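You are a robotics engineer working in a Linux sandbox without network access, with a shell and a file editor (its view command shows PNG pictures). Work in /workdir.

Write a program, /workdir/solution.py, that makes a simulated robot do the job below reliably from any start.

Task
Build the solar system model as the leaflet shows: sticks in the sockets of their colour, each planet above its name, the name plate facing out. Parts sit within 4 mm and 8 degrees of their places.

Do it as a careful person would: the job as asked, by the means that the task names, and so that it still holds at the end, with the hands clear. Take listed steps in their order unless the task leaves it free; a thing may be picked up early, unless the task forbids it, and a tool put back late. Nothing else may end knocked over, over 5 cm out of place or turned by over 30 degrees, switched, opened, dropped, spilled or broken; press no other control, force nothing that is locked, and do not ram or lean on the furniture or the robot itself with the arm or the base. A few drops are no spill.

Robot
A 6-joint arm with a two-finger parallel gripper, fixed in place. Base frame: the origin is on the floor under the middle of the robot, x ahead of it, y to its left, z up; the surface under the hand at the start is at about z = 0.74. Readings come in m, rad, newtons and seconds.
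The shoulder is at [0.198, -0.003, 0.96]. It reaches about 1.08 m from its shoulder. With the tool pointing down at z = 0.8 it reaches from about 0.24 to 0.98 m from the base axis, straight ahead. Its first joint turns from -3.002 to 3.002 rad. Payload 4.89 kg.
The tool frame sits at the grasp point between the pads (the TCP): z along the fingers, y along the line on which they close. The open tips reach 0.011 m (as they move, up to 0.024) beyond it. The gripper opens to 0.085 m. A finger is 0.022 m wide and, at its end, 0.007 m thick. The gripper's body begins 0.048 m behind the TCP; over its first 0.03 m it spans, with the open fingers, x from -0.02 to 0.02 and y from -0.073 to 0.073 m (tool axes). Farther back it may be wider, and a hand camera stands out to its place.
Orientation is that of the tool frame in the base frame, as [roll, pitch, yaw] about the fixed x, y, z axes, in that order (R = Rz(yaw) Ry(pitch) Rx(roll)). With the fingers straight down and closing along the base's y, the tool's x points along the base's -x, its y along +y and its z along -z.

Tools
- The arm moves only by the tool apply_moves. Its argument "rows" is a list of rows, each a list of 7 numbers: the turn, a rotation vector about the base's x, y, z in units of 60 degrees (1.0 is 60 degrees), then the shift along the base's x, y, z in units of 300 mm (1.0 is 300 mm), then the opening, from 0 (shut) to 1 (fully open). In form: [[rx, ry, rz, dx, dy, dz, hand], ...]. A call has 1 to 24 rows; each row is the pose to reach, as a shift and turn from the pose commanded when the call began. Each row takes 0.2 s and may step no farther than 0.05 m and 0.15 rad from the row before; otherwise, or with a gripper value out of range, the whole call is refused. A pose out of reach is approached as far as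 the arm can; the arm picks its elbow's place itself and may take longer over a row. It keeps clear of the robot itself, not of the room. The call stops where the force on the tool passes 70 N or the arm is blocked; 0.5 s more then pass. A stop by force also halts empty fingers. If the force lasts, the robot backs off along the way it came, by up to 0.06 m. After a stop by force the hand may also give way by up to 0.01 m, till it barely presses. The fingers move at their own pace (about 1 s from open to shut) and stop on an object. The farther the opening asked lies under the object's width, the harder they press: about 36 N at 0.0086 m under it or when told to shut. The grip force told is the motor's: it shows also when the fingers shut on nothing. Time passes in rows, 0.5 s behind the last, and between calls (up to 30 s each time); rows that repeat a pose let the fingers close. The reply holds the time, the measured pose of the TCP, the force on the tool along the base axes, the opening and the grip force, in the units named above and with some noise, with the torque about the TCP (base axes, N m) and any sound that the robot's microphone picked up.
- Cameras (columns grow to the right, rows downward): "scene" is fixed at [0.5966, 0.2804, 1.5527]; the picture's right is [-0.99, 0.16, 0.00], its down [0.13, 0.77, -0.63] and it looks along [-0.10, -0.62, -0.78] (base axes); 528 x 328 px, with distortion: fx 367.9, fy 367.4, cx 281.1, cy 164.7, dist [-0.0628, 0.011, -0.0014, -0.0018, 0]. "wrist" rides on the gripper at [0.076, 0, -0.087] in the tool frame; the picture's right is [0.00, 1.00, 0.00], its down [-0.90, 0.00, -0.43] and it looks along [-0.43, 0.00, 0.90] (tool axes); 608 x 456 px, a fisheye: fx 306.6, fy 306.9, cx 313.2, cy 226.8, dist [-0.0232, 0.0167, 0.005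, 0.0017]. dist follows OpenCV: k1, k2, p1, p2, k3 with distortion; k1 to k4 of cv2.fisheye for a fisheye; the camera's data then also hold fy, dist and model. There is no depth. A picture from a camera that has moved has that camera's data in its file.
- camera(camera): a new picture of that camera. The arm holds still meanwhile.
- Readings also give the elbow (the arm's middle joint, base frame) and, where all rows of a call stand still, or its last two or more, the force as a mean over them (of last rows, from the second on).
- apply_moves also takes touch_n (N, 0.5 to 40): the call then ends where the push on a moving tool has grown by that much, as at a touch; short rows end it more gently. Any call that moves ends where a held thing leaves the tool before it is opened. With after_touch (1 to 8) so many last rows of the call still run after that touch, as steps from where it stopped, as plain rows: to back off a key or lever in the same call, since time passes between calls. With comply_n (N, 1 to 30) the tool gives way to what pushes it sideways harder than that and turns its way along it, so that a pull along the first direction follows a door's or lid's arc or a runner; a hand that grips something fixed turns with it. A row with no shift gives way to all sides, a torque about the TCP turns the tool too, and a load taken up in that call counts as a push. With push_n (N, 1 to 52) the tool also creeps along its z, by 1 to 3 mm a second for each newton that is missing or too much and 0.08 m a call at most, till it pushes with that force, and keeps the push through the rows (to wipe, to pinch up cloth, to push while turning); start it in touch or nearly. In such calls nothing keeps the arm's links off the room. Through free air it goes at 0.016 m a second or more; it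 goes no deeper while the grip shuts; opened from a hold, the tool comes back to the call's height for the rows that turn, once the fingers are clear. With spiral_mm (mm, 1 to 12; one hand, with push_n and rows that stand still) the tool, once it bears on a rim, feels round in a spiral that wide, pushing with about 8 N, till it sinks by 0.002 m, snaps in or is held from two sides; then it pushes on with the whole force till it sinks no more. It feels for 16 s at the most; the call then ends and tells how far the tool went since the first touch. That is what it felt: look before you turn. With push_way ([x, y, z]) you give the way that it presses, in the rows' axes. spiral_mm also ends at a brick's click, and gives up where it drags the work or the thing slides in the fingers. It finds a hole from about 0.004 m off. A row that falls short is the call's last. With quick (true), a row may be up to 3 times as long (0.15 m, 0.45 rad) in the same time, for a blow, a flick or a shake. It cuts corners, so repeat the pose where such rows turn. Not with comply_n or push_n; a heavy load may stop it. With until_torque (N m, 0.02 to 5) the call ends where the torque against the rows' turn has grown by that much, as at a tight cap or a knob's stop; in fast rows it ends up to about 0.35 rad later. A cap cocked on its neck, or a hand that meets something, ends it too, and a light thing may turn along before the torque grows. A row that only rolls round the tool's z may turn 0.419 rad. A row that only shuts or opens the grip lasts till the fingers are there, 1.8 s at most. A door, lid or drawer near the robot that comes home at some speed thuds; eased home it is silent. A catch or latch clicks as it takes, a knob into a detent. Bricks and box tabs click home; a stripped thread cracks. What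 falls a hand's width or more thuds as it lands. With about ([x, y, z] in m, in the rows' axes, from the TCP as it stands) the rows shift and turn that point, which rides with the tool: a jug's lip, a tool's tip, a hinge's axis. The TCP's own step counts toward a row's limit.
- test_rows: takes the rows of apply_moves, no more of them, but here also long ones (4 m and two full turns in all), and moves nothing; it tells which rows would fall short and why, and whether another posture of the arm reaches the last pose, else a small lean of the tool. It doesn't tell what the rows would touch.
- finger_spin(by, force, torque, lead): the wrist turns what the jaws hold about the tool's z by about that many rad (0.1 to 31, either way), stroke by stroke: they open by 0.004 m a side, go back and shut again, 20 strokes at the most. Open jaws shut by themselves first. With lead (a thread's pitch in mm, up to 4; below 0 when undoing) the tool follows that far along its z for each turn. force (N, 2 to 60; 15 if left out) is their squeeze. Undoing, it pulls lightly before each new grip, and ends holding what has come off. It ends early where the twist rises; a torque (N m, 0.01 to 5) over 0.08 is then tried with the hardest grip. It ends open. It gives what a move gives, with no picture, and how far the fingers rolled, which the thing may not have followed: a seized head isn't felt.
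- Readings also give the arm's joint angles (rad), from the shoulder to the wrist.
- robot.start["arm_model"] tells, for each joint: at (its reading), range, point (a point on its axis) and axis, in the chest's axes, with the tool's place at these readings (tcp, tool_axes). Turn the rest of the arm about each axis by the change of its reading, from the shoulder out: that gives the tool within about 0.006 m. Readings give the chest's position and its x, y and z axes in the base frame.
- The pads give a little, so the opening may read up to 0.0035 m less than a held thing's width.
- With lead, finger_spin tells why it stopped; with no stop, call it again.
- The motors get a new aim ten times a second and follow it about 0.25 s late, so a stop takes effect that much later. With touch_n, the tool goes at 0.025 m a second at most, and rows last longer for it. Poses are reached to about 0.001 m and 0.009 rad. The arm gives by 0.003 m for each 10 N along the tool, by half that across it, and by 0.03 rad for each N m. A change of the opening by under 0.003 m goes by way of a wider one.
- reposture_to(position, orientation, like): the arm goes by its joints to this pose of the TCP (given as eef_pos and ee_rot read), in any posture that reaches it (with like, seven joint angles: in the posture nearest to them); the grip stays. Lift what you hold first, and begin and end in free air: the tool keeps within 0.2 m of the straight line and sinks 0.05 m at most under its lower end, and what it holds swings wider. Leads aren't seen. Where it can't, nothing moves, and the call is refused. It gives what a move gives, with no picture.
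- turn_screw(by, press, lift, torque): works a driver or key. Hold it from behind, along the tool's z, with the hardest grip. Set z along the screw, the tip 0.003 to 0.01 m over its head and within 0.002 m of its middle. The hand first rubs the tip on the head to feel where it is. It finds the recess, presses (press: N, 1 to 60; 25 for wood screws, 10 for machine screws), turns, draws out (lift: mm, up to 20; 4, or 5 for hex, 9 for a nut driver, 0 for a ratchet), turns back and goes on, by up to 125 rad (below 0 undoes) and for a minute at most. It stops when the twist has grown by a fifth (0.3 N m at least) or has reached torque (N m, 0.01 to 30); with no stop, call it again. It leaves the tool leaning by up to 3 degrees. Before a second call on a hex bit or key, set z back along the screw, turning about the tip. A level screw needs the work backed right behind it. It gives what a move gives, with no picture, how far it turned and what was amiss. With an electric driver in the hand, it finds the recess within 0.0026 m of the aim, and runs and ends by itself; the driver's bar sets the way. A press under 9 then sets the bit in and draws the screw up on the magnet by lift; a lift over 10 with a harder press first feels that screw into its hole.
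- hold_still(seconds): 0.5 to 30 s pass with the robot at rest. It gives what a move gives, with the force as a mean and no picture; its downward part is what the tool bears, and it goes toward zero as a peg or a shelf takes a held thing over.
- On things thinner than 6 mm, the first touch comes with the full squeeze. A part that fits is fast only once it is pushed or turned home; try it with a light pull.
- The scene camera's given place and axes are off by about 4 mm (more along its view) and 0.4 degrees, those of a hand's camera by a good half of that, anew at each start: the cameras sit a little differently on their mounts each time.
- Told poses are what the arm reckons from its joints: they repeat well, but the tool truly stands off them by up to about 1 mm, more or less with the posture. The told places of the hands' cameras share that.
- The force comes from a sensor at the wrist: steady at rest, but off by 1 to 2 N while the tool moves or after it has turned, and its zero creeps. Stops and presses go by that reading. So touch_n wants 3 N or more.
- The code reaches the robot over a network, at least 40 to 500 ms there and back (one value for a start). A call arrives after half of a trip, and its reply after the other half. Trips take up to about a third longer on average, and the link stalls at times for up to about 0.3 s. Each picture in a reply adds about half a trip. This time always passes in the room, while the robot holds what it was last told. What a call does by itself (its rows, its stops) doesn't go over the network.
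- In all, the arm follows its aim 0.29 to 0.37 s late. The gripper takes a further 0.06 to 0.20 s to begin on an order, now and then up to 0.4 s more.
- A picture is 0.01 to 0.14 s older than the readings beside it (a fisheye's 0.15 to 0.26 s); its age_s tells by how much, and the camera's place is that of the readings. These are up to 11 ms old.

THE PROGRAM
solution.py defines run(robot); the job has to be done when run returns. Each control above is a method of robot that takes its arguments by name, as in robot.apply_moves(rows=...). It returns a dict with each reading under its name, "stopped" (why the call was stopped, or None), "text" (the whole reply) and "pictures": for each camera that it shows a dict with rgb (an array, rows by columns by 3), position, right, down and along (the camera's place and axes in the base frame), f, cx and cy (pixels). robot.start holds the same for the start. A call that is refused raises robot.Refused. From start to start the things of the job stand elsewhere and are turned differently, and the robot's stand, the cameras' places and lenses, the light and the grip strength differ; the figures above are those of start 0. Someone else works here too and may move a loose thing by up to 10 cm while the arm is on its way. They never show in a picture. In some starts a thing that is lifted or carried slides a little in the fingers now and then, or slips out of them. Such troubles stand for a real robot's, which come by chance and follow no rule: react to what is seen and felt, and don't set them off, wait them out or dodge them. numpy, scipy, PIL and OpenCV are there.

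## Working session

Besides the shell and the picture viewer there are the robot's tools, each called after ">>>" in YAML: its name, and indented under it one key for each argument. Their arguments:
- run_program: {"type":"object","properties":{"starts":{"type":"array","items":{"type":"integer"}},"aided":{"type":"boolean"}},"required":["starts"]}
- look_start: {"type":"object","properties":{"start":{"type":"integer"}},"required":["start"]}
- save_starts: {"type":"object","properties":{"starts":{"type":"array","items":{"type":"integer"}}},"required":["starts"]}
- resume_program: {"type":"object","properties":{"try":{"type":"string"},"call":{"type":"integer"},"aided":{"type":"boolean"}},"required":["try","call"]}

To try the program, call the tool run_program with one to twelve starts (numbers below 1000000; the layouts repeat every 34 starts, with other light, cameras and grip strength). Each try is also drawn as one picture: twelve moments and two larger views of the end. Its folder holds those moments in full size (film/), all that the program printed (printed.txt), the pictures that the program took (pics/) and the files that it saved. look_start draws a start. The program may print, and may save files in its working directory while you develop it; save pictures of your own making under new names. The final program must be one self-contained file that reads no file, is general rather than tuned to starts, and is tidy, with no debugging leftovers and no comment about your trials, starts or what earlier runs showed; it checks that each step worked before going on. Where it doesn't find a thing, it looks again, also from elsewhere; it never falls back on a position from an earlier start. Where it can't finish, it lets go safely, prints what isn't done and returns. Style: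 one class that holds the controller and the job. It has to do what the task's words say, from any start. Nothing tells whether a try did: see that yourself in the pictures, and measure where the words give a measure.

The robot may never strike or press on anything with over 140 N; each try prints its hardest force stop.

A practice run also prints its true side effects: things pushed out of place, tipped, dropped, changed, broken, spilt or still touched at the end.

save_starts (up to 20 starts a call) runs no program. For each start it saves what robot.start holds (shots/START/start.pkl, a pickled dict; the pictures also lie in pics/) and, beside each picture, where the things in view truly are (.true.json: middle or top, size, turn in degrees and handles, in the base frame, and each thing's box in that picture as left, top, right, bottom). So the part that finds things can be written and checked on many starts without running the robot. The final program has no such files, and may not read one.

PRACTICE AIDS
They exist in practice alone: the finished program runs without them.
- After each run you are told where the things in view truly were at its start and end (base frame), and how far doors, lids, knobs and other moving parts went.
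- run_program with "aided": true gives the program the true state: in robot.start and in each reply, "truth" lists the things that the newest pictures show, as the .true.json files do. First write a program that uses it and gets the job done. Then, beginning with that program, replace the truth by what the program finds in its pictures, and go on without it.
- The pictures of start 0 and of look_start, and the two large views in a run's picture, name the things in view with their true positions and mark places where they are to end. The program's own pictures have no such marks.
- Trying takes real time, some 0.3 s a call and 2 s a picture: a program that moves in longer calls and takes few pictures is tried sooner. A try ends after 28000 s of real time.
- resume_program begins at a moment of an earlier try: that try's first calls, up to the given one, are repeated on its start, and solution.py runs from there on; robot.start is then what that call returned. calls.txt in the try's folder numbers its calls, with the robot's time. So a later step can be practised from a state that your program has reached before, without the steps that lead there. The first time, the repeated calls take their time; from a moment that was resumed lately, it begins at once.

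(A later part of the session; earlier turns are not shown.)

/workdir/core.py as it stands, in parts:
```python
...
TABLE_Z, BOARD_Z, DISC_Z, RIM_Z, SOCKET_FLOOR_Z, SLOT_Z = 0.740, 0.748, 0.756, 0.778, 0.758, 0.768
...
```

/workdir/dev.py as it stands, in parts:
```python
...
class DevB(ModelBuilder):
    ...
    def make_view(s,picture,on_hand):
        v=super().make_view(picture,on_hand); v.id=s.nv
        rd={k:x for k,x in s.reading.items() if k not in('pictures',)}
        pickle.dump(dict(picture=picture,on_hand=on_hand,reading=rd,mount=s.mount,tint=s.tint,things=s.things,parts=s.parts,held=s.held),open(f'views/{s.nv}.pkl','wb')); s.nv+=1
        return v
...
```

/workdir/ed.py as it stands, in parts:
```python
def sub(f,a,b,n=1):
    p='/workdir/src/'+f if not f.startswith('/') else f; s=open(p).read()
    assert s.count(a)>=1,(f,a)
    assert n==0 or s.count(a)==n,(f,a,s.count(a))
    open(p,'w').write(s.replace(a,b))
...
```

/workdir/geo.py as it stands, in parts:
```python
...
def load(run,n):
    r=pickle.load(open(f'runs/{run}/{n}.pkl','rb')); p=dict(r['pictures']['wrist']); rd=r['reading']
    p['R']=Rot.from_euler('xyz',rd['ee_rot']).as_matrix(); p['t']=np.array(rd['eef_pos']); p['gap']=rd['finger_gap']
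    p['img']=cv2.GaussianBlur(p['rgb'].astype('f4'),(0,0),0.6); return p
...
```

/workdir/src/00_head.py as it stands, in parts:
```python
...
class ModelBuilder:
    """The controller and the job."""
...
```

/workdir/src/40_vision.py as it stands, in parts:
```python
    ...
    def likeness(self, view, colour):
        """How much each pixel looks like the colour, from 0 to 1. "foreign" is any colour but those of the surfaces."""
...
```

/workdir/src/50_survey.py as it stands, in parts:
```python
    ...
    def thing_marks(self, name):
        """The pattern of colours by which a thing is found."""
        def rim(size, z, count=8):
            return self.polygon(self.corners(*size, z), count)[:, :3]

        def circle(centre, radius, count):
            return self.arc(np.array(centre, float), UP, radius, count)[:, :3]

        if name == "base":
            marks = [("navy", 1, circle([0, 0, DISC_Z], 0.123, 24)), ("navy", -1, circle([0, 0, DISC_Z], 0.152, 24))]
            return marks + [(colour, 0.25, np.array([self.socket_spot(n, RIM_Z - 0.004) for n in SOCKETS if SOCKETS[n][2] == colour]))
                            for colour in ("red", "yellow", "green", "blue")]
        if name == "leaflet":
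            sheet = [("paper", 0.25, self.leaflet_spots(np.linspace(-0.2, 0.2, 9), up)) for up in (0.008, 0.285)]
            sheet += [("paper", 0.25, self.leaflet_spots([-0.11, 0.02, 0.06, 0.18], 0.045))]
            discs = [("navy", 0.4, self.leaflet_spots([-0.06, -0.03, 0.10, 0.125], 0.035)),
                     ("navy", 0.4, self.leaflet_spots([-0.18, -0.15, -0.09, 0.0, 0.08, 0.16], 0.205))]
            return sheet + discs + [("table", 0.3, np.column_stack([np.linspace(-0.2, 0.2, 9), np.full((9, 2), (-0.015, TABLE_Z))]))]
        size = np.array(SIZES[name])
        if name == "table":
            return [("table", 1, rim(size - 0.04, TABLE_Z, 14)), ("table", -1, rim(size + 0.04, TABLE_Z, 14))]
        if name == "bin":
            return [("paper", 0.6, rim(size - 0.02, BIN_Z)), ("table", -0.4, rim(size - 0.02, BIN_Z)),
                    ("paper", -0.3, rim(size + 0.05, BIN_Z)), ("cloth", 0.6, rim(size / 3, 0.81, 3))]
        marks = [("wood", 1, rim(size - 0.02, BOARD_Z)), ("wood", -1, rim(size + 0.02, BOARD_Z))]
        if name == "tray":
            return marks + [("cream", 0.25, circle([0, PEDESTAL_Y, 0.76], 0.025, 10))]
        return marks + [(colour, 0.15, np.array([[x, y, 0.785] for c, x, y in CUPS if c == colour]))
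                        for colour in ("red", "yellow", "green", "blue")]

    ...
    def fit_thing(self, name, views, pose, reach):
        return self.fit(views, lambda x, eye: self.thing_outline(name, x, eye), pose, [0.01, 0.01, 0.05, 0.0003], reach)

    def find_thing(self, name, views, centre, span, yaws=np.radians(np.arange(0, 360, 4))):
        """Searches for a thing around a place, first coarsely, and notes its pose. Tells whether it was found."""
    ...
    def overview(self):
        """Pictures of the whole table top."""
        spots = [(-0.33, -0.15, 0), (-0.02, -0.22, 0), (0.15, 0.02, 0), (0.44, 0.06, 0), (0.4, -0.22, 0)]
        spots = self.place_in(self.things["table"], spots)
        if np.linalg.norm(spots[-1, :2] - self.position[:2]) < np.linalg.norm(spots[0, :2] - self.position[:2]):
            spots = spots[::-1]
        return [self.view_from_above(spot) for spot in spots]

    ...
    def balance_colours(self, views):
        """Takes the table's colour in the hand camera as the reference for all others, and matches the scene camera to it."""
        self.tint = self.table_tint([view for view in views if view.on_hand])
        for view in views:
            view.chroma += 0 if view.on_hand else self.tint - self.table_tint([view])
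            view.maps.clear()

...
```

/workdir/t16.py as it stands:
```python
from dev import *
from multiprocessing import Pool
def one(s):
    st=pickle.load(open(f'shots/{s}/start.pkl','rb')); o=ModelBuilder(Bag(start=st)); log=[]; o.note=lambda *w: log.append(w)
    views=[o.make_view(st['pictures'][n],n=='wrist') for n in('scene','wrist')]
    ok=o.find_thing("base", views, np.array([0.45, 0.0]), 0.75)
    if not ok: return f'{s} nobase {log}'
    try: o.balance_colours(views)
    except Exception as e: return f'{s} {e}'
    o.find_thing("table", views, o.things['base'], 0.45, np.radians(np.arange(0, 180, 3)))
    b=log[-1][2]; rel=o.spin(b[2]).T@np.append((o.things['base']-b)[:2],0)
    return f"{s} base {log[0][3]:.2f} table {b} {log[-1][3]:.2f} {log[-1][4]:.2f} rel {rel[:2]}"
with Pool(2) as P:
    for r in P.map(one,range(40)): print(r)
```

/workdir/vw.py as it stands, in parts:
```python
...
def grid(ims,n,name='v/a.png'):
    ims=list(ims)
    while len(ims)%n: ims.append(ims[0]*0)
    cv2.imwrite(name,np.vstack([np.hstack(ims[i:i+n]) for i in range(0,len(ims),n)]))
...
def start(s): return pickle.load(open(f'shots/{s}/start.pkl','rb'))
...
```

```bash
cd /workdir && cat src/90_job.py dev.py devsol.py fin.py mk.sh ed.py lg.sh
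```

```text
    # ------------------------------------------------------------------ the job

    def move_thing(self, name, pose):
        """Notes a thing's new pose, and that the parts which it carries went with it."""
        old, self.things[name] = self.things[name], pose
        for part in self.parts:
            if part.done if name == "base" else part.kept and (part.kind == "ring") == (name == "tray"):
                part.centre = self.place_in(pose, (part.centre - [old[0], old[1], old[3]]) @ self.spin(old[2]))
                part.axes = self.spin(pose[2] - old[2]) @ part.axes

    def follow_thing(self, name, views):
        """Looks for a thing near where it was, and notes its new pose if it has moved."""
        old = self.things[name]
        if self.find_thing(name, views, old, 0.15, old[2] + np.radians(np.arange(-40, 41, 4))):
            new, self.things[name] = self.things[name], old
            if np.linalg.norm((new - old)[:3] * [1, 1, 0.1]) > 0.002:
                self.move_thing(name, new)

    def look_again(self):
        """Goes over the table again and notes what has been moved. Gives the pictures."""
        views = self.overview()
        for name in ("base", "rack", "tray"):
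            self.follow_thing(name, views)
        for part in self.parts:
            if part.kind == "ball" and not part.done and not self.is_held(part):
                if part.centre is None or not self.is_seen(self.fit_part(part, views, (0.002, 0.002, 0.001))):
                    self.find_part(part, views, self.things["table"], 0.62)
        return views

    def look_around(self, spot):
        """Pictures of a spot from three sides, from just above everything."""
        return [self.look() for heading in self.bearing(spot) + np.radians([-120, 0, 120])
                if self.travel(np.append(spot[:2], 0.97), self.downward(heading))]

    def find_again(self, part):
        """Looks for a part that is not where it was thought to be, near there first."""
        last = self.things["base"] if part.centre is None else part.centre
        views = self.look_around(last) + self.look_again()
        if part.kept and self.is_seen(self.fit_part(part, views, (0.002, 0.002, 0.0005), (0.03,) * 3)):
            return True
        part.kept = False
        if self.find_part(part, views, last, 0.2, 0.4) or self.find_part(part, views, self.things["table"], 0.62):
            return True
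        part.centre, part.not_at = None, []
        return False

    def is_in_place(self, part, views):
        """Whether a part is seen to sit in its place, in these views or else in new ones from other sides."""
        heading = self.lean_and_heading(self.position, self.axes)[1]
        seated = self.altered(part, centre=self.seat(part)[0], axes=self.spin(self.things["base"][2]), done=True)
        for side in (None, 90, -90, 180):
            if side is not None:
                views = [self.look_at(seated, heading + np.radians([side, side - 30, side + 30]), 0.2, 0.65)]
            if any(views):
                fitted = self.fit_seated(seated, views)
                self.note("check", part.name, fitted.centre - seated.centre, fitted.axes[:, 2], fitted.share, fitted.contrast)
                if self.is_seen(fitted) and np.linalg.norm(fitted.centre - seated.centre) < 0.004 and fitted.axes[2, 2] > np.cos(0.12):
                    part.centre, part.axes = fitted.centre, fitted.axes
                    return True
        return False

    def install(self, part):
        """Brings one part to its place, turning it upright on the table first where it needs that."""
        known, failures = part.centre is not None, 0
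        for _ in range(20):
            if part.done or failures > 6 or self.reading["clock"] > TIME_LIMIT:
                return
            if not known and not self.find_again(part):
                failures += 2
                continue
            known = (part.kept and part.kind != "plate" or self.study(part)) and self.clear_way(part) and self.pick(part)
            if not known:
                failures += 1
            elif self.held.direct and self.insert(part):
                part.done = known = self.is_in_place(part, [self.look()])
                failures += 1
            elif self.still_holding():
                failures += self.held.direct
                part.doubted = self.held.direct and not part.doubted
                known = self.put_aside()
            else:
                known = False
                part.done = np.linalg.norm((part.centre - self.seat(part)[0])[:2]) < 0.008 and self.is_in_place(part, [])

    def clear_way(self, part):
        """Makes room for the hand: pushes a lying stick into the open or stands other parts aside. Tells whether it is still seen."""
        for _ in range(3):
            if any(self.usable_grips(part, self.grips(part))) or not self.nudge(part):
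                break
            if not self.study(part):
                return False
        blockers = self.blockers(part)
        for other in blockers:
            self.note("clear away", other.name)
            if not ((other.done or other.kept or self.study(other)) and self.pick(other)):
                return False
            other.done = False
            if not self.put_aside():
                self.find_again(other)
        return not blockers or self.study(part)

    def put_aside(self):
        """Frees the hand by standing the held part on the table. Tells whether it was put down rather than lost."""
        for _ in range(3):
            if self.still_holding() and self.set_down(self.held.upward):
                return True
            if not self.still_holding():
                return False
            self.rise()
        raise RuntimeError(f"there is no way to put down the {self.held.part.name}")

    def rise(self):
        self.slide(np.append(self.position[:2], max(self.position[2], OVERVIEW_Z)), step=0.03)

    def inspect(self):
        """Looks the model over from four sides and notes the parts that no longer sit in their places."""
        centre, views = self.place_in(self.things["base"], [0, 0, 0.95]), []
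        for heading in self.bearing(centre) + np.radians([-135, -45, 45, 135]):
            axes = self.downward(heading, 0.15)
            if self.travel(centre - 0.1 * self.spin(heading)[:, 0], axes):
                views.append(self.look())
        self.follow_thing("base", views or [self.view_from_above(centre)])
        for part in reversed(self.parts):
            hidden = part.kind == "stick" and any(other.done and self.support(other) is part for other in self.parts)
            if part.done and not hidden:
                part.done = self.is_in_place(part, views)

    def next_part(self, given_up):
        """The first part of the leaflet that is still missing and has its place ready."""
        ready = (part for part in self.parts if self.support(part) is None or self.support(part).done)
        return next((part for part in ready if not part.done and part.name not in given_up), None)

    def assemble(self):
        views = self.survey() or self.survey()
        if views is None:
            raise RuntimeError("the kit was not found on the table")
        self.parts = self.list_parts()
        for part in self.parts:
            if part.centre is None:
                self.find_part(part, views, self.things["table"], 0.62)
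        for _ in range(3):
            given_up = set()
            while part := self.next_part(given_up):
                self.install(part)
                if not part.done:
                    given_up.add(part.name)
            self.inspect()
            if all(part.done for part in self.parts):
                return

    def build(self):
        """Does the job, leaves the hand empty and high, and tells what is not done."""
        for step in (self.assemble, self.put_aside, self.rise):
            try:
                step()
            except (RuntimeError, self.robot.Refused) as trouble:
                print(f"Stopped: {trouble}")
        missing = [part.name for part in self.parts if not part.done] if self.parts else ["the whole model"]
        print("Not done: " + ", ".join(missing) if missing else "The model is complete.")

    def note(self, *what):
        pass
import sys,os,time,pickle; sys.path.insert(0,'/workdir')
import numpy as np
from core import *
np.set_printoptions(precision=4,suppress=True,linewidth=200)
def fmt(w):
    if isinstance(w,(float,np.floating)): return f'{w:.4f}'
    return str(w)
class DevB(ModelBuilder):
    def __init__(s,robot):
        s.nv=0; s.t0=time.time(); os.makedirs('views',exist_ok=True); s.logf=open('log.txt','w'); super().__init__(robot)
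    def note(s,*w): print(f"[{s.reading['clock']:.0f}s v{s.nv-1}]",*map(fmt,w),file=s.logf,flush=True)
    def make_view(s,picture,on_hand):
        v=super().make_view(picture,on_hand); v.id=s.nv
        rd={k:x for k,x in s.reading.items() if k not in('pictures',)}
        pickle.dump(dict(picture=picture,on_hand=on_hand,reading=rd,mount=s.mount,tint=s.tint,things=s.things,parts=s.parts,held=s.held),open(f'views/{s.nv}.pkl','wb')); s.nv+=1
        return v
    def follow(s,poses,rest=0,**o):
        ok=super().follow(poses,rest,**o)
        known=('clock','eef_pos','ee_rot','wrist_force','moment','finger_gap','gripper_force','joint angles','elbow','joints allow','chest','mean force')
        ex=[l[:150] for l in s.reading['text'].split('\n') if not l.startswith(known) and 'as much as was asked' not in l]
        if ex: s.note('   reply',ex)
        return ok
    def reachable(s,poses):
        ok=super().reachable(poses)
        if not ok: s.note('   unreachable',poses[-1][0])
        return ok
class Off(ModelBuilder):
    """offline replay"""
    def __init__(s,run,k=None):
        s.run=run; st=pickle.load(open('/workdir/shots/0/start.pkl','rb')); super().__init__(Bag(start=st)); s.quiet=False
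        if k is not None: s.state(k)
    def note(s,*w):
        if not s.quiet: print(*map(fmt,w))
    def raw(s,k): return pickle.load(open(f'/workdir/runs/{s.run}/views/{k}.pkl','rb'))
    def state(s,k):
        d=s.raw(k); s.mount,s.tint,s.things,s.parts,s.held,s.reading=d['mount'],d['tint'],d['things'],d['parts'],d['held'],d['reading']
    def view(s,k):
        d=s.raw(k); old=s.reading; s.reading=d['reading']; v=s.make_view(d['picture'],d['on_hand']); v.id=k; s.reading=old; return v
    def count(s): return len(os.listdir(f'/workdir/runs/{s.run}/views'))
    def draw(s,v,pts=(),scale=1,crop=None,mask=False):
        im=v.lens['rgb'][...,::-1].copy()
        if mask: im[v.free<0.5]=im[v.free<0.5]//2+np.array([90,0,0],'uint8')
        im=cv2.resize(im,None,fx=scale,fy=scale,interpolation=cv2.INTER_CUBIC)
        for P in pts:
            if P.shape[1]>6: P=P[P[:,6]>0]
            for u in s.project(v,P[:,:3]): cv2.circle(im,tuple(np.clip(np.round((u+.5)*scale-.5),-99,9999).astype(int)),1 if scale>1.4 else 0,(255,0,255),-1)
        if crop is not None:
            c,w=crop; u=(s.project(v,np.array(c))+.5)*scale; im=cv2.getRectSubPix(im,(w,w),tuple(map(float,u)))
        return im
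def truth_lines(t):
    return [f"{x['name']} {np.array(x['centre'])} tilt {x.get('tilt')} yaw {x.get('yaw')} z {x.get('foot_top_z')}" for x in t]
class Abort(BaseException): pass
class DevT(DevB):
    """also logs the truth nearest to the part in work"""
    cur=None; only=None; cap=1500; partcap=300; stop=True; tp=None
    def go(s,**k):
        vars(s).update(k)
        try: s.build()
        except Abort as e: print('ABORT',e); s.note('ABORT',e)
    drops={}; armed=None
    def travel(s,*a,**k):
        if s.held and s.drops.get(s.held.part.name): s.armed=s.held.part.name
        try: return super().travel(*a,**k)
        finally: s.armed=None
    def follow(s,poses,*a,**k):
        if time.time()-s.t0>s.cap: raise Abort('cap')
        if s.tp and time.time()-s.tp>s.partcap: raise Abort('part cap')
        if s.armed:
            f=s.drops[s.armed].pop(0); s.armed=None
            if f is not None:
                far=np.array([np.linalg.norm((p[0]-poses[-1][0])[:2]) for p in poses]); n=max(1,int(np.argmax(far<=f))-1)
                head,tail=poses[:max(0,n-8)],poses[max(0,n-8):n+3]
                if head: super().follow(head)
                rows=s.rows(tail,head[-1] if head else (s.position,s.axes))
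                for r in rows[min(n,8)-1:]: r[6]=min(1,(s.held.width+0.008)/FULL_GAP)
                s.reading=s.robot.apply_moves(rows=rows+[rows[-1]]*3); s.set_opening(0); s.note('DROP',s.held.part.name,s.position); return False
        return super().follow(poses,*a,**k)
    def install(s,part):
        if s.only is not None and not any(o==part.name or o==part.kind or (o==part.seat and part.kind!='ring') for o in s.only): return
        s.cur=part; s.tp=time.time(); s.note('=== install',part.name); super().install(part); s.note('=== end',part.name,part.done,'real',round(time.time()-s.t0)); s.tp=None
        if s.stop and not part.done: raise Abort('failed '+part.name)
    def look(s,camera='wrist'):
        r=s.robot.camera(camera=camera); v=s.make_view(r['pictures'][camera],camera=='wrist'); t=r.get('truth')
        if t and s.cur is not None and s.cur.centre is not None:
            c=s.position+s.axes@s.held.centre if s.held else s.cur.centre
            k=min(t,key=lambda x:np.linalg.norm(np.array(x['centre'])-c))
            if np.linalg.norm(np.array(k['centre'])-c)<0.02 and str(k)!=getattr(s,'lastt',0): s.note('      truth',truth_lines([k])[0]); s.lastt=str(k)
        return v
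import re
NAMES=dict(grey='Mercury',red='Mars',cream='Venus',blue='Earth',brown='Jupiter',yellow='Saturn',teal='Uranus')
def surveyed(run):
    """offline state right after the survey, with the overview"""
    o=Off(run); L=open(f'/workdir/runs/{run}/log.txt').read()
    m=re.search(r'v(\d+)\] calibrate \[(.*?)\] (\S+) \[(.*?)\]',L); o.state(int(m.group(1))); vals=np.array(m.group(2).split(),float)
    o.things['base'],o.mount=vals[:4],vals[4:]; o.tint=np.array(m.group(4).split(),'f4')
    k=int(re.search(r'v(\d+)\] find rack',L).group(1)); views=[o.view(j) for j in range(k-4,k+1)]
    for n in ('rack','tray'): o.things[n]=o.fit_thing(n,views,o.things[n],0.004).values
    o.parts=o.list_parts(); return o,views
def sets():
    import glob
    out=[]
    for f in sorted(glob.glob('/workdir/runs/013_*/log.txt')):
        for m in re.finditer(r'SET (\w+) (\d+) (\d+) (\w+)',open(f).read()):
            out.append((f.split('/')[-2],m.group(1),int(m.group(2)),int(m.group(3)),None if m.group(4)=='None' else int(m.group(4))))
    return out
def allsets():
    return sets()+[('010_start0',n,a,b+1,0) for n,a,b in (('Mars',124,128),('Mercury',132,136),('Earth',140,144),('Saturn',234,238),('Jupiter',352,356),('Neptune',370,374),('Uranus',492,495),('Sun',849,853))]+[('011_start0','Saturn',53,58,0)]
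import sys; sys.path.insert(0,'/workdir')
from dev import *
def run(robot):
    rng=np.random.default_rng(int(robot.start['pictures']['scene']['rgb'].sum()))
    names=["Mercury","Venus","Jupiter","Uranus","ring","white stick of Sun","Sun","name plate"]
    DevT(robot).go(cap=3000, partcap=600, stop=False, drops={n:[rng.uniform(0.02,0.14)] for n in names})
"""core.py -> self-contained final program without the notes"""
import re,sys
s=open('/workdir/core.py').read()
s=re.sub(r'\n\n    def note\(self, \*what\):\n        pass\n?','\n',s)
s=re.sub(r'\n *self\.note\(.*','',s)
s=re.sub(r'\n{3,}(    [#@d])',r'\n\n\1',s)
s=re.sub(r'([^\n])\n(    # -----)',r'\1\n\n\2',s)
compile(s,'solution.py','exec'); open(sys.argv[1] if len(sys.argv)>1 else '/workdir/solution.py','w').write(s)
print(len(s.split('\n')),'lines; longest',max(map(len,s.split('\n'))))
#!/bin/bash
cd /workdir; cat src/[0-9]*.py > core.py; python3 -c "import core"
def sub(f,a,b,n=1):
    p='/workdir/src/'+f if not f.startswith('/') else f; s=open(p).read()
    assert s.count(a)>=1,(f,a)
    assert n==0 or s.count(a)==n,(f,a,s.count(a))
    open(p,'w').write(s.replace(a,b))
def method(f,name,new):
    """replace a whole method"""
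    import re
    p='/workdir/src/'+f; s=open(p).read()
    m=re.search(r'(    @\w+\n)?    def '+name+r'\(.*?(?=\n\n+    (?:def |@|# ---|# Out)|\n*\Z)',s,re.S)
    assert m,name
    open(p,'w').write(s[:m.start()]+new.strip('\n')+s[m.end():])
#!/bin/bash
# short log view
grep -v "\] find \|candidate\|marks\|unreachable\|at grip\|  base \|  over \|hover" runs/$1/log.txt | cut -c1-${2:-165}
```

```bash
cd /workdir && cat vw.py; cat runs/020_start50/log.txt; ls runs/020_start50 runs/020_start50/views; cat shots/0/pics/*scene.true.json | head -c 1500; time python3 t16.py
```

```text
import pickle,cv2,numpy as np
def L(run,n): return pickle.load(open(f'runs/{run}/{n}.pkl','rb'))['pictures']['wrist']
def crop(p,w,h,s,c=None):
    im=p['rgb'][...,::-1]; c=c or (313,227)
    x0=int(np.clip(c[0]-w//2,0,608-w)); y0=int(np.clip(c[1]-h//2,0,456-h))
    return cv2.resize(im[y0:y0+h,x0:x0+w][::-1,::-1].copy(),None,fx=s,fy=s,interpolation=cv2.INTER_CUBIC)
def grid(ims,n,name='v/a.png'):
    ims=list(ims)
    while len(ims)%n: ims.append(ims[0]*0)
    cv2.imwrite(name,np.vstack([np.hstack(ims[i:i+n]) for i in range(0,len(ims),n)]))
def proj(p,P):
    P=np.asarray(P,float); M=np.array([p['right'],p['down'],p['along']]); q=(P-p['position'])@M.T
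    k=p['dist']; r=np.hypot(q[...,0],q[...,1])+1e-12
    if p['model']=='fisheye':
        t=np.arctan2(r,q[...,2]); s=t*(1+k[0]*t**2+k[1]*t**4+k[2]*t**6+k[3]*t**8)/r
        x,y=q[...,0]*s,q[...,1]*s
    else:
        a,b=q[...,0]/q[...,2],q[...,1]/q[...,2]; r2=a*a+b*b; s=1+k[0]*r2+k[1]*r2**2+k[4]*r2**3
        x=a*s+2*k[2]*a*b+k[3]*(r2+2*a*a); y=b*s+k[2]*(r2+2*b*b)+2*k[3]*a*b
    return np.stack([p['f']*x+p['cx'],p['fy']*y+p['cy']],-1)
def start(s): return pickle.load(open(f'shots/{s}/start.pkl','rb'))
def rz(a): c,s=np.cos(a),np.sin(a); return np.array([[c,-s,0],[s,c,0],[0,0,1.]])
def ortho(p,c,yaw,z,w,h,res,gridmm=0):
    x,y=np.meshgrid(np.arange(-w/2,w/2,res),np.arange(h/2,-h/2,-res)); R=rz(yaw)
    P=np.array([c[0],c[1],z])+x[...,None]*R[:,0]+y[...,None]*R[:,1]
    uv=proj(p,P).astype('f4'); im=cv2.remap(p['rgb'][...,::-1].copy(),uv[...,0],uv[...,1],cv2.INTER_CUBIC)
    if gridmm:
        for k in np.arange(-1,1,gridmm):
            i=int(round((k+w/2)/res)); j=int(round((h/2-k)/res)); col=(0,0,255) if abs(k)<1e-6 else (0,255,255)
            if 0<=i<im.shape[1]: im[::5,i]=col
            if 0<=j<im.shape[0]: im[j,::5]=col
    return im
[1s v1] find base [ 0.6021 -0.2277  3.9447 -0.0004] 1.3789 0.6310
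[4s v2] find base [ 0.6008 -0.2264  3.9502 -0.0003] 1.4810 0.9430
[4s v2] find table [ 0.6991 -0.3674  0.7799 -0.    ] 0.3217 0.6871
[5s v4] find base [ 0.6019 -0.2278  3.9467 -0.0005] 1.2274 0.6242
[7s v5] find base [ 0.6008 -0.2262  3.9496 -0.0003] 1.5004 0.9497
[7s v5] find table [ 0.8901 -0.4629  2.3511  0.    ] 0.3157 0.3708
runs/020_start50:
calls.txt
film
film.png
log.txt
pics
printed.txt
solution.py
views

runs/020_start50/views:
0.pkl
1.pkl
2.pkl
3.pkl
4.pkl
5.pkl
{"time_s": 0.0, "things": [{"name": "starry model base", "centre": [0.521, -0.292, 0.759], "size": [0.27, 0.27, 0.038], "yaw": -135.0, "tilt": 0, "foot_top_z": [0.74, 0.778], "box": [224, 145, 326, 231]}, {"name": "red stick", "centre": [0.648, -0.093, 0.773], "size": [0.008, 0.008, 0.05], "yaw": -135.0, "tilt": 0, "foot_top_z": [0.748, 0.798], "box": [230, 250, 235, 260]}, {"name": "grey planet", "centre": [0.435, -0.45, 0.75], "size": [0.022, 0.021, 0.02], "yaw": 75.0, "tilt": 0, "foot_top_z": [0.74, 0.76], "box": [292, 135, 299, 142]}, {"name": "yellow stick", "centre": [0.723, -0.097, 0.783], "size": [0.008, 0.008, 0.07], "yaw": -135.0, "tilt": 0, "foot_top_z": [0.748, 0.818], "box": [194, 249, 202, 264]}, {"name": "cream planet", "centre": [0.38, -0.492, 0.761], "size": [0.028, 0.028, 0.026], "yaw": 137.0, "tilt": 0, "foot_top_z": [0.748, 0.774], "box": [306, 119, 315, 128]}, {"name": "yellow stick", "centre": [0.719, -0.023, 0.783], "size": [0.008, 0.008, 0.07], "yaw": -135.0, "tilt": 0, "foot_top_z": [0.748, 0.818], "box": [197, 282, 205, 295]}, {"name": "blue planet", "centre": [0.402, -0.129, 0.754], "size": [0.03, 0.03, 0.028], "yaw": 167.0, "tilt": 0, "foot_top_z": [0.74, 0.768], "box": [328, 225, 340, 237]}, {"name": "red stick", "centre": [0.651, -0.167, 0.773], "size": [0.008, 0.008, 0.05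], "yaw": -135.0, "tilt": 0, "foot_top_z": [0.748, 0.798], "box": [226, 222, 231, 232]}, {"name": "red planet", "centre": [0.293, -0.535, 0.759], "size": [0.025, 0.025, 0.023], 0 base 1.12 table [ 0.6372 -0.4232  0.786   0.    ] 0.45 0.69 rel [0.0105 0.1752]
1 base 1.20 table [ 0.6362 -0.4951  0.7882 -0.    ] 0.39 0.57 rel [0.0111 0.1702]
2 base 1.30 table [ 0.903  -0.1092  1.5678  0.    ] 0.52 0.52 rel [0.0256 0.2216]
3 base 1.37 table [ 0.6385 -0.3616  0.79   -0.    ] 0.42 0.59 rel [0.0294 0.1941]
4 base 1.21 table [ 0.6011 -0.4573  0.7813 -0.    ] 0.40 0.44 rel [0.1039 0.2077]
5 base 1.23 table [ 0.6472  0.1519  1.5724 -0.    ] 0.34 0.63 rel [0.0241 0.2428]
6 base 1.21 table [ 0.7374 -0.4694  0.7934  0.0001] 0.41 0.56 rel [-0.0211  0.1682]
7 base 1.50 table [ 0.6502  0.1567  1.5737 -0.0001] 0.47 0.67 rel [0.0072 0.1843]
8 base 1.22 table [ 0.665  -0.5274  0.789  -0.    ] 0.68 0.66 rel [0.0031 0.1639]
9 base 1.27 table [ 0.7433 -0.3914  0.787   0.0001] 0.53 0.54 rel [0.0124 0.1932]
10 base 1.26 table [ 0.6365 -0.5705  0.7852  0.    ] 0.40 0.60 rel [-0.0009  0.1883]
11 base 1.39 table [ 0.6775 -0.5286  0.7878  0.0001] 0.48 0.54 rel [0.0122 0.179 ]
12 base 1.23 table [ 0.8599 -0.5615  2.3537  0.    ] 0.33 0.35 rel [0.375  0.0529]
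13 base 0.96 table [ 0.7022 -0.4176  0.7858  0.0001] 0.42 0.57 rel [-0.0064  0.1696]
14 base 1.43 table [ 0.5678 -0.4249  0.7853  0.0001] 0.69 0.75 rel [0.0162 0.2341]
15 base 1.06 table [ 0.6931 -0.4304  0.7796 -0.0001] 0.61 0.64 rel [0.0151 0.1604]
16 base 1.27 table [ 0.704  -0.3559  0.79   -0.0001] 0.54 0.61 rel [0.0245 0.169 ]
17 base 1.05 table [ 0.7111 -0.4258  0.784   0.    ] 0.57 0.62 rel [-0.0032  0.1566]
18 base 1.36 table [ 0.6849 -0.4524  0.7926  0.    ] 0.47 0.65 rel [0.0135 0.163 ]
19 base 1.42 table [ 0.6562  0.1055  1.5726 -0.    ] 0.57 0.58 rel [0.0084 0.1846]
20 base 1.33 table [ 0.6588  0.2023  1.5697 -0.    ] 0.79 0.73 rel [-0.0001  0.2455]
21 base 1.36 table [ 0.5744 -0.4873  0.788  -0.    ] 0.35 0.54 rel [0.108  0.1835]
22 base 1.09 table [ 0.707  -0.4287  0.7807  0.    ] 0.49 0.58 rel [0.009  0.1622]
23 base 0.99 table [ 0.7447 -0.3898  0.7946 -0.0001] 0.50 0.50 rel [0.0183 0.1809]
24 base 1.19 table [ 0.6286 -0.3594  0.7843  0.    ] 0.48 0.57 rel [0.0088 0.252 ]
25 base 1.32 table [ 0.7116 -0.498   0.7886  0.    ] 0.40 0.66 rel [-0.0111  0.1732]
26 base 1.28 table [ 0.6381 -0.4931  0.7891 -0.    ] 0.40 0.48 rel [0.0138 0.2258]
27 base 1.27 table [ 0.6634 -0.3199  0.7869 -0.    ] 0.52 0.76 rel [0.0213 0.1713]
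28 base 1.38 table [ 0.7112 -0.3533  0.7855  0.    ] 0.42 0.54 rel [0.0094 0.2256]
29 base 1.22 table [ 0.7001 -0.374   0.7959  0.    ] 0.39 0.50 rel [0.0291 0.2076]
30 base 1.34 table [ 0.6426 -0.4215  0.7845  0.0001] 0.43 0.49 rel [-0.0163  0.1711]
31 base 1.42 table [ 0.6415 -0.4139  0.7778 -0.    ] 0.36 0.53 rel [-0.0078  0.1832]
32 base 1.22 table [ 0.5971 -0.3922  0.7797 -0.0001] 0.63 0.72 rel [0.017 0.221]
33 base 1.44 table [ 0.5598 -0.4314  0.7836 -0.0001] 0.60 0.60 rel [0.0166 0.1905]
34 base 0.98 table [ 0.6356 -0.4281  0.7808 -0.    ] 0.53 0.54 rel [0.0311 0.1753]
35 base 1.19 table [ 0.625  -0.507   0.7813  0.0001] 0.43 0.45 rel [0.0318 0.1683]
36 base 1.11 table [ 0.8989 -0.0984  1.5696 -0.0001] 0.64 0.73 rel [0.0253 0.2196]
37 base 1.44 table [ 0.6416 -0.346   0.7801 -0.0001] 0.50 0.56 rel [0.0146 0.1897]
38 base 1.44 table [ 0.6742 -0.3858  0.7772  0.    ] 0.51 0.55 rel [-0.0018  0.2099]
39 base 1.39 table [0.6554 0.1534 1.5682 0.    ] 0.49 0.49 rel [0.0179 0.2488]
real	0m8.339s
user	0m15.494s
sys	0m0.722s
```

```bash
cd /workdir && cat > t17.py <<'E'
from dev import *
import vw
ims=[]
for s in (12,4,21,5):
    st=pickle.load(open(f'shots/{s}/start.pkl','rb')); o=ModelBuilder(Bag(start=st))
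    views=[o.make_view(st['pictures'][n],n=='wrist') for n in('scene','wrist')]
    o.find_thing("base", views, np.array([0.45, 0.0]), 0.75); o.balance_colours(views)
    v=views[0]; ims+=[v.lens['rgb'][...,::-1],cv2.cvtColor((o.likeness(v,'table')*255).astype('u1'),cv2.COLOR_GRAY2BGR)]
vw.grid(ims,2)
E
python3 t17.py
```

```text
(no output)
```

View /workdir/v/a.png

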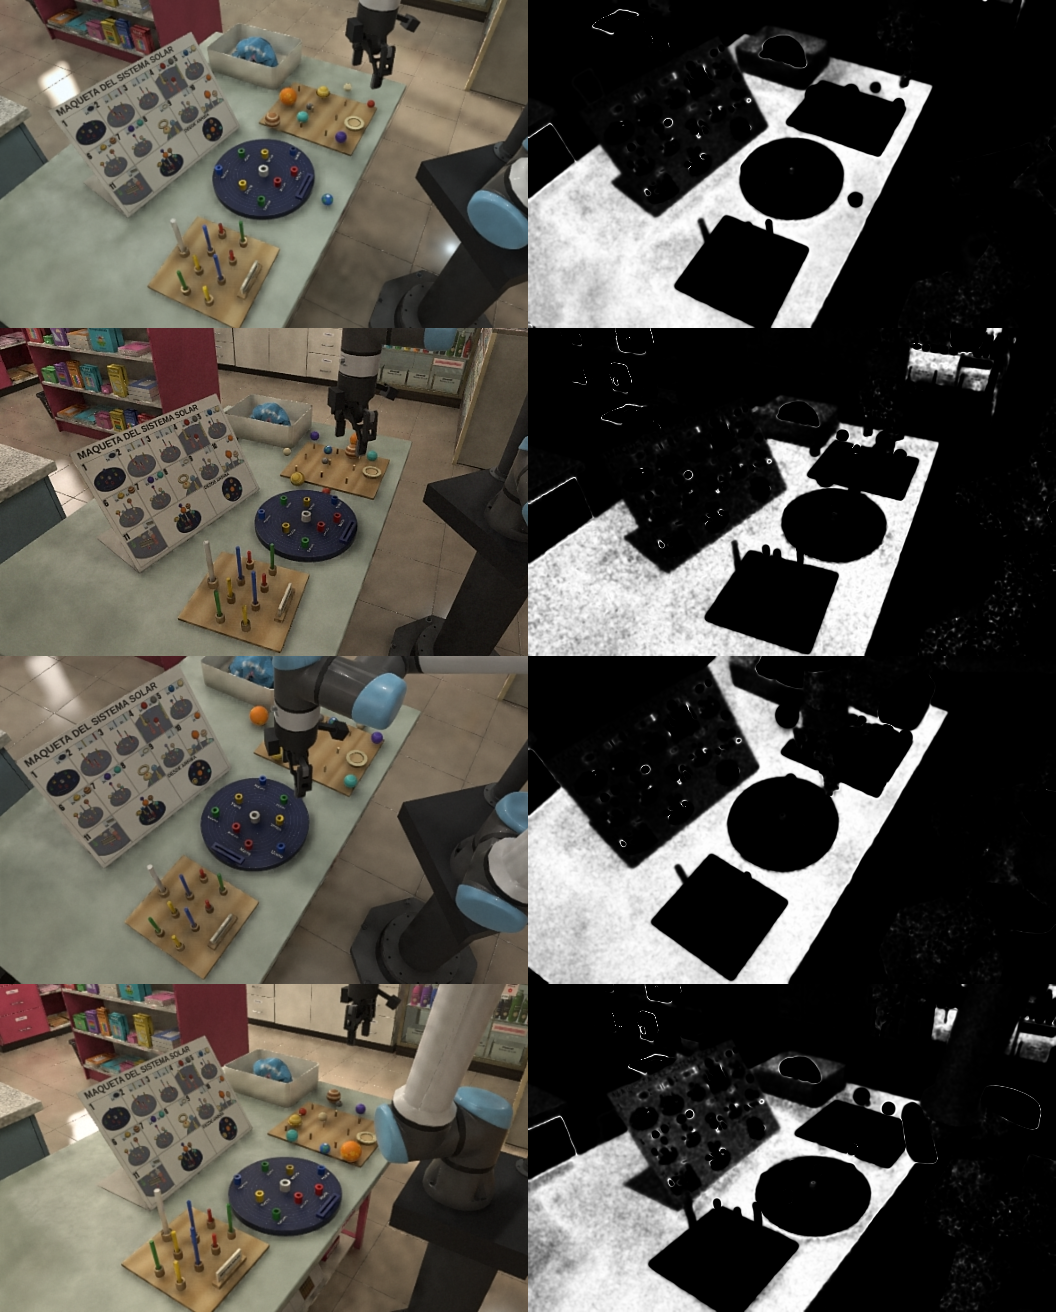

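```bash
cd /workdir && cat > e2.py <<'E'
from ed import *
sub('50_survey.py','''            return [("table", 1, rim(size - 0.04, TABLE_Z, 14)), ("table", -1, rim(size + 0.04, TABLE_Z, 14))]
''','''            return [("table", weight, rim(size + grown, TABLE_Z, 14)) for weight, grown in ((0.5, -0.3), (1.5, -0.04), (-2.5, 0.04), (-1, 0.2))]
''')
E
python3 e2.py && ./mk.sh && python3 t16.py
```

```text
0 base 1.12 table [ 0.6372 -0.4232  0.786   0.    ] 0.83 0.69 rel [0.0105 0.1752]
1 base 1.20 table [ 0.6362 -0.4951  0.7882 -0.    ] 0.74 0.57 rel [0.0111 0.1702]
2 base 1.30 table [ 0.903  -0.1092  1.5678  0.    ] 0.93 0.52 rel [0.0256 0.2216]
3 base 1.37 table [ 0.6385 -0.3616  0.79   -0.    ] 0.77 0.59 rel [0.0294 0.1941]
4 base 1.21 table [ 0.6705 -0.3879  0.7814 -0.    ] 0.72 0.52 rel [0.0058 0.2073]
5 base 1.23 table [ 0.6472  0.1519  1.5724 -0.    ] 0.66 0.63 rel [0.0241 0.2428]
6 base 1.21 table [ 0.7374 -0.4694  0.7934  0.0001] 0.67 0.56 rel [-0.0211  0.1682]
7 base 1.50 table [ 0.6503  0.1567  1.5738 -0.0001] 0.86 0.67 rel [0.0073 0.1844]
8 base 1.22 table [ 0.665  -0.5274  0.789  -0.    ] 1.16 0.66 rel [0.0031 0.1639]
9 base 1.27 table [ 0.7435 -0.3914  0.787   0.0002] 0.88 0.54 rel [0.0123 0.1933]
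10 base 1.26 table [ 0.6365 -0.5705  0.7852  0.    ] 0.77 0.60 rel [-0.0009  0.1883]
11 base 1.39 table [ 0.6775 -0.5286  0.7878  0.0001] 0.81 0.54 rel [0.0122 0.179 ]
12 base 1.23 table [ 0.6507 -0.4873  0.7822 -0.    ] 0.64 0.38 rel [0.0429 0.1749]
13 base 0.96 table [ 0.7024 -0.4177  0.7861  0.    ] 0.81 0.58 rel [-0.0064  0.1698]
14 base 1.43 table [ 0.5678 -0.4248  0.7852  0.0001] 1.15 0.74 rel [0.0162 0.2341]
15 base 1.06 table [ 0.6936 -0.4306  0.7803 -0.0001] 0.99 0.60 rel [0.015  0.1608]
16 base 1.27 table [ 0.7037 -0.3562  0.7898 -0.0001] 0.96 0.60 rel [0.025 0.169]
17 base 1.05 table [ 0.711  -0.4258  0.7842  0.    ] 1.06 0.62 rel [-0.0031  0.1566]
18 base 1.36 table [ 0.6757 -0.458   0.7844  0.0001] 0.89 0.67 rel [0.0226 0.1607]
19 base 1.42 table [ 0.6562  0.1055  1.5726 -0.    ] 0.98 0.58 rel [0.0084 0.1846]
20 base 1.33 table [ 0.6588  0.2023  1.5698 -0.    ] 1.31 0.72 rel [-0.0001  0.2455]
21 base 1.36 table [ 0.6199 -0.4419  0.7877  0.    ] 0.66 0.55 rel [0.0436 0.1838]
22 base 1.09 table [ 0.707  -0.4287  0.7807  0.    ] 0.93 0.58 rel [0.009  0.1622]
23 base 0.99 table [ 0.7447 -0.3898  0.7946 -0.0001] 0.92 0.50 rel [0.0183 0.1809]
24 base 1.19 table [ 0.6286 -0.3594  0.7843  0.    ] 0.89 0.57 rel [0.0088 0.252 ]
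25 base 1.32 table [ 0.7121 -0.4975  0.7886  0.    ] 0.77 0.66 rel [-0.0118  0.1732]
26 base 1.28 table [ 0.6382 -0.4932  0.7894 -0.    ] 0.76 0.48 rel [0.0139 0.2259]
27 base 1.27 table [ 0.6673 -0.3211  0.7737 -0.    ] 0.91 0.57 rel [0.0171 0.1753]
28 base 1.38 table [ 0.7112 -0.3533  0.7855  0.    ] 0.75 0.54 rel [0.0094 0.2256]
29 base 1.22 table [ 0.7001 -0.374   0.7959  0.    ] 0.74 0.50 rel [0.0291 0.2076]
30 base 1.34 table [ 0.6426 -0.4215  0.7848  0.0001] 0.80 0.48 rel [-0.0162  0.1711]
31 base 1.42 table [ 0.6415 -0.4139  0.7778 -0.    ] 0.72 0.53 rel [-0.0078  0.1832]
32 base 1.22 table [ 0.5973 -0.3923  0.7798 -0.0001] 1.08 0.72 rel [0.017  0.2212]
33 base 1.44 table [ 0.5597 -0.4314  0.7835 -0.0001] 1.06 0.61 rel [0.0166 0.1905]
34 base 0.98 table [ 0.6356 -0.4281  0.7808 -0.    ] 0.94 0.54 rel [0.0311 0.1753]
35 base 1.19 table [ 0.6249 -0.5069  0.7818  0.0001] 0.86 0.47 rel [0.0318 0.1682]
36 base 1.11 table [ 0.8988 -0.0984  1.5696 -0.0001] 1.09 0.77 rel [0.0253 0.2196]
37 base 1.44 table [ 0.6416 -0.3459  0.78   -0.0001] 0.89 0.53 rel [0.0145 0.1895]
38 base 1.44 table [ 0.6742 -0.3856  0.7773  0.    ] 0.97 0.53 rel [-0.0019  0.2098]
39 base 1.39 table [0.6554 0.1534 1.5682 0.    ] 0.90 0.49 rel [0.0179 0.2488]
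```

```bash
cd /workdir && cat > e2.py <<'E'
from ed import *
sub('50_survey.py','''        views = self.overview()
        table = self.things["table"] = self.fit_thing("table", views, self.things["table"], 0.02).values
''','''        views = self.overview()
        self.find_thing("table", views, self.things["table"], 0.1, self.things["table"][2:3])
        table = self.things["table"]
''')
E
python3 e2.py && ./mk.sh && cat t9.py && ls runs && time python3 t9.py $(cd runs; ls -d 013_* 018_* 019_* 020_start47) 2>&1 | cut -c1-220
```

```text
from dev import *
import sys
from multiprocessing import Pool
def one(run):
    o,views=surveyed(run); log=[]; o.note=lambda *w: log.append(w)
    t=o.raw(0)['reading'].get('truth',[]); out=[]
    for p in o.parts:
        if p.centre is None:
            log.clear(); o.find_part(p,views,o.things['table'],0.62)
            c=sorted([w for w in log],key=lambda w:-w[-1]); far=[w[-1] for w in c if np.linalg.norm(w[2]-c[0][2])>0.03]
            x=[x for x in t if 'planet' in x['name'] and NAMES.get(x['name'].split()[0])==p.name]
            e=np.linalg.norm(np.array(x[0]['centre'])-p.centre) if x and p.centre is not None else -.001
            out.append(f"{p.name[:3]} e{e*1000:.0f} {c[0][-1]:.2f}/{far[0] if far else 0:.2f}")
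    return run+' '+'|'.join(out)
if __name__=='__main__':
    with Pool(2) as P:
        for r in P.map(one,sys.argv[1:]): print(r)
002_start1
004_start0
005_start24
006_start0
007_start0
008_start0
009_start14
009_start2
010_start0
011_start0
012_start10
012_start11
012_start19
012_start24
012_start26
012_start28
012_start4
012_start6
012_start8
012_start9
013_start10
013_start24
013_start26
013_start28
013_start4
013_start6
013_start9
014_start24
014_start4
015_start4
016_start4
017_start15
017_start4
018_start1
018_start3
019_start41
019_start46
020_start47
020_start50
013_start10 Mar e2 1.16/0.06|Mer e1 1.00/0.51|Ear e3 0.82/0.00|Ven e2 1.28/0.30|Sat e2 1.14/0.06|Jup e1 0.75/0.19|Nep e-1 1.80/0.00|Ura e1 1.87/0.00|Sun e-1 1.70/0.00
013_start24 Mar e1 1.81/0.06|Mer e1 0.45/0.39|Ear e1 1.20/0.00|Ven e1 1.64/0.21|Sat e3 0.64/0.08|Jup e1 0.76/0.14|Nep e-1 1.84/0.00|Ura e2 1.81/0.00|Sun e-1 1.45/0.00
013_start26 Mar e0 1.74/0.09|Mer e2 0.55/0.37|Ear e1 0.66/0.00|Ven e1 1.47/0.21|Sat e1 1.03/0.07|Jup e1 0.85/0.14|Nep e-1 1.82/0.00|Ura e1 1.76/0.00|Sun e-1 1.60/0.00
013_start28 Mar e1 1.91/0.08|Mer e1 1.04/0.32|Ear e1 1.22/0.00|Ven e1 1.31/0.19|Sat e2 1.04/0.06|Jup e1 0.69/0.18|Nep e-1 1.84/0.00|Ura e2 1.64/0.00|Sun e-1 1.56/0.00
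013_start4 Mar e2 0.95/0.09|Mer e1 0.96/0.28|Ear e1 0.75/0.00|Ven e1 1.34/0.20|Sat e4 0.72/0.07|Jup e2 0.75/0.21|Nep e-1 1.78/0.00|Ura e0 1.85/0.00|Sun e-1 1.56/0.10
013_start6 Mar e1 1.61/0.08|Mer e1 1.08/0.35|Ear e1 0.69/0.00|Ven e1 1.47/0.20|Sat e2 1.20/0.09|Jup e1 0.70/0.19|Nep e-1 1.70/0.00|Ura e1 1.66/0.05|Sun e-1 1.44/0.08
013_start9 Mar e1 1.90/0.00|Mer e1 1.10/0.36|Ear e1 0.76/0.00|Ven e2 1.35/0.25|Sat e1 0.83/0.08|Jup e1 0.86/0.24|Nep e-1 1.89/0.00|Ura e1 1.75/0.00|Sun e-1 1.56/0.00
018_start1 Mar e1 1.71/0.00|Mer e1 1.01/0.37|Ear e1 0.80/0.00|Ven e0 1.40/0.22|Sat e1 0.86/0.08|Jup e4 0.53/0.25|Nep e-1 1.66/0.14|Ura e1 1.60/0.00|Sun e-1 1.69/0.00
018_start3 Mar e2 1.40/0.07|Mer e2 0.75/0.34|Ear e3 0.51/0.00|Ven e2 1.12/0.14|Sat e2 0.66/0.08|Jup e1 0.49/0.12|Nep e-1 1.28/0.00|Ura e2 1.10/0.00|Sun e-1 1.16/0.08
019_start41 Mar e1 1.53/0.09|Mer e1 1.01/0.27|Ear e1 0.89/0.00|Ven e1 1.34/0.22|Sat e2 1.01/0.08|Jup e2 0.96/0.26|Nep e-1 1.94/0.13|Ura e2 1.85/0.00|Sun e-1 1.67/0.00
019_start46 Mar e2 1.78/0.07|Mer e3 0.79/0.21|Ear e2 0.96/0.08|Ven e2 1.27/0.18|Sat e3 0.90/0.09|Jup e6 0.51/0.26|Nep e-1 1.30/0.11|Ura e1 1.20/0.00|Sun e-1 1.41/0.00
020_start47 Mar e1 1.80/0.00|Mer e2 1.37/0.19|Ear e1 0.80/0.00|Ven e2 1.76/0.24|Sat e1 1.05/0.09|Jup e1 0.90/0.18|Nep e-1 1.98/0.12|Ura e1 1.74/0.00|Sun e-1 1.56/0.00
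real	0m33.117s
user	1m1.846s
sys	0m2.358s
```

```bash
cd /workdir && python3 fin.py
```

```text
Traceback (most recent call last):
  File "/workdir/fin.py", line 8, in <module>
    compile(s,'solution.py','exec'); open(sys.argv[1] if len(sys.argv)>1 else '/workdir/solution.py','w').write(s)
    ~~~~~~~^^^^^^^^^^^^^^^^^^^^^^^^
  File "solution.py", line 1223
    fitted = max(fits, key=lambda fit: fit.share + fit.contrast)
    ^^^^^^
IndentationError: expected an indented block after 'for' statement on line 1222
```

>>> run_program:
  starts: [50,12]

```text
start 50: the program ran to its end; ended at 1705 s after 1111 calls; force stops 0; side effects: none; picture: runs/021_start50/film.png
truly, at the start (base frame, m): starry model base middle [0.602, -0.223, 0.759], turned -134.0 degrees; red stick middle [0.732, -0.016, 0.773], turned -132.0 degrees; grey planet middle [0.297, -0.437, 0.758], turned -171.0 degrees; yellow stick middle [0.807, -0.016, 0.783], turned -132.0 degrees; cream planet middle [0.484, -0.423, 0.761], turned 151.0 degrees; yellow stick middle [0.799, 0.058, 0.783], turned -132.0 degrees; blue planet middle [0.258, -0.524, 0.754], turned 155.0 degrees; red stick middle [0.74, -0.09, 0.773], turned -132.0 degrees; red planet middle [0.236, -0.462, 0.759], turned -113.0 degrees; green stick middle [0.84, 0.021, 0.793], turned -132.0 degrees; brown planet middle [0.339, -0.532, 0.771], turned 122.0 degrees; planet ring middle [0.277, -0.341, 0.758], turned -135.0 degrees; green stick middle [0.699, -0.053, 0.793], turned -132.0 degrees; yellow planet middle [0.289, -0.592, 0.758], turned 5.0 degrees; blue stick middle [0.766, 0.021, 0.803], turned -132.0 degrees; teal planet middle [0.375, -0.291, 0.765], turned -77.0 degrees
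truly, at the end (base frame, m): starry model base middle [0.603, -0.223, 0.759], turned -134.0 degrees; grey planet middle [0.581, -0.174, 0.806], turned -101.0 degrees; cream planet middle [0.58, -0.281, 0.829], turned 72.0 degrees; yellow stick middle [0.666, -0.196, 0.793], turned -133.0 degrees; blue planet middle [0.666, -0.196, 0.83], turned 155.0 degrees; red planet middle [0.528, -0.194, 0.807], turned -114.0 degrees; green stick middle [0.639, -0.305, 0.803], turned -131.0 degrees; brown planet middle [0.639, -0.304, 0.859], turned 106.0 degrees; planet ring middle [0.639, -0.131, 0.853], turned -104.0 degrees; green stick middle [0.639, -0.131, 0.803], turned -132.0 degrees; yellow planet middle [0.639, -0.131, 0.854], turned 9.0 degrees; blue stick middle [0.712, -0.266, 0.813], turned -135.0 degrees; teal planet middle [0.504, -0.266, 0.873], turned -145.0 degrees; blue stick middle [0.504, -0.267, 0.813], turned -132.0 degrees; purple planet middle [0.712, -0.267, 0.872], turned -51.0 degrees; white post middle [0.603, -0.223, 0.823], turned -142.0 degrees
The model is complete.

start 12: the program ran to its end; ended at 3436 s after 2314 calls; force stops 0; side effects: none; picture: runs/021_start12/film.png
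truly, at the start (base frame, m): starry model base middle [0.556, -0.332, 0.759], turned -131.0 degrees; red stick middle [0.688, -0.107, 0.773], turned -131.0 degrees; grey planet middle [0.341, -0.564, 0.758], turned -59.0 degrees; yellow stick middle [0.762, -0.105, 0.783], turned -131.0 degrees; cream planet middle [0.181, -0.628, 0.753], turned 77.0 degrees; yellow stick middle [0.754, -0.031, 0.783], turned -131.0 degrees; blue planet middle [0.426, -0.205, 0.754], turned 162.0 degrees; red stick middle [0.697, -0.181, 0.773], turned -131.0 degrees; red planet middle [0.151, -0.517, 0.759], turned -71.0 degrees; green stick middle [0.795, -0.068, 0.793], turned -131.0 degrees; brown planet middle [0.477, -0.517, 0.771], turned -158.0 degrees; planet ring middle [0.242, -0.447, 0.758], turned -135.0 degrees; green stick middle [0.655, -0.144, 0.793], turned -131.0 degrees; yellow planet middle [0.283, -0.601, 0.774], turned 141.0 degrees; blue stick middle [0.721, -0.069, 0.803], turned -131.0 degrees; teal planet middle [0.383, -0.512, 0.765], turned 118.0 degrees
truly, at the end (base frame, m): starry model base middle [0.556, -0.332, 0.759], turned -131.0 degrees; grey planet middle [0.531, -0.284, 0.806], turned 35.0 degrees; cream planet middle [0.536, -0.39, 0.829], turned -125.0 degrees; yellow stick middle [0.619, -0.3, 0.793], turned -135.0 degrees; blue planet middle [0.618, -0.301, 0.83], turned 161.0 degrees; red planet middle [0.48, -0.306, 0.807], turned -78.0 degrees; green stick middle [0.596, -0.412, 0.803], turned -131.0 degrees; brown planet middle [0.597, -0.412, 0.859], turned -158.0 degrees; planet ring middle [0.587, -0.237, 0.853], turned 33.0 degrees; green stick middle [0.587, -0.238, 0.803], turned -131.0 degrees; yellow planet middle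 [0.587, -0.238, 0.854], turned 135.0 degrees; blue stick middle [0.667, -0.369, 0.813], turned -133.0 degrees; teal planet middle [0.459, -0.379, 0.873], turned -134.0 degrees; blue stick middle [0.459, -0.38, 0.813], turned -146.0 degrees; purple planet middle [0.667, -0.369, 0.872], turned 69.0 degrees; white post middle [0.556, -0.332, 0.823], turned -152.0 degrees
Not done: name plate
```

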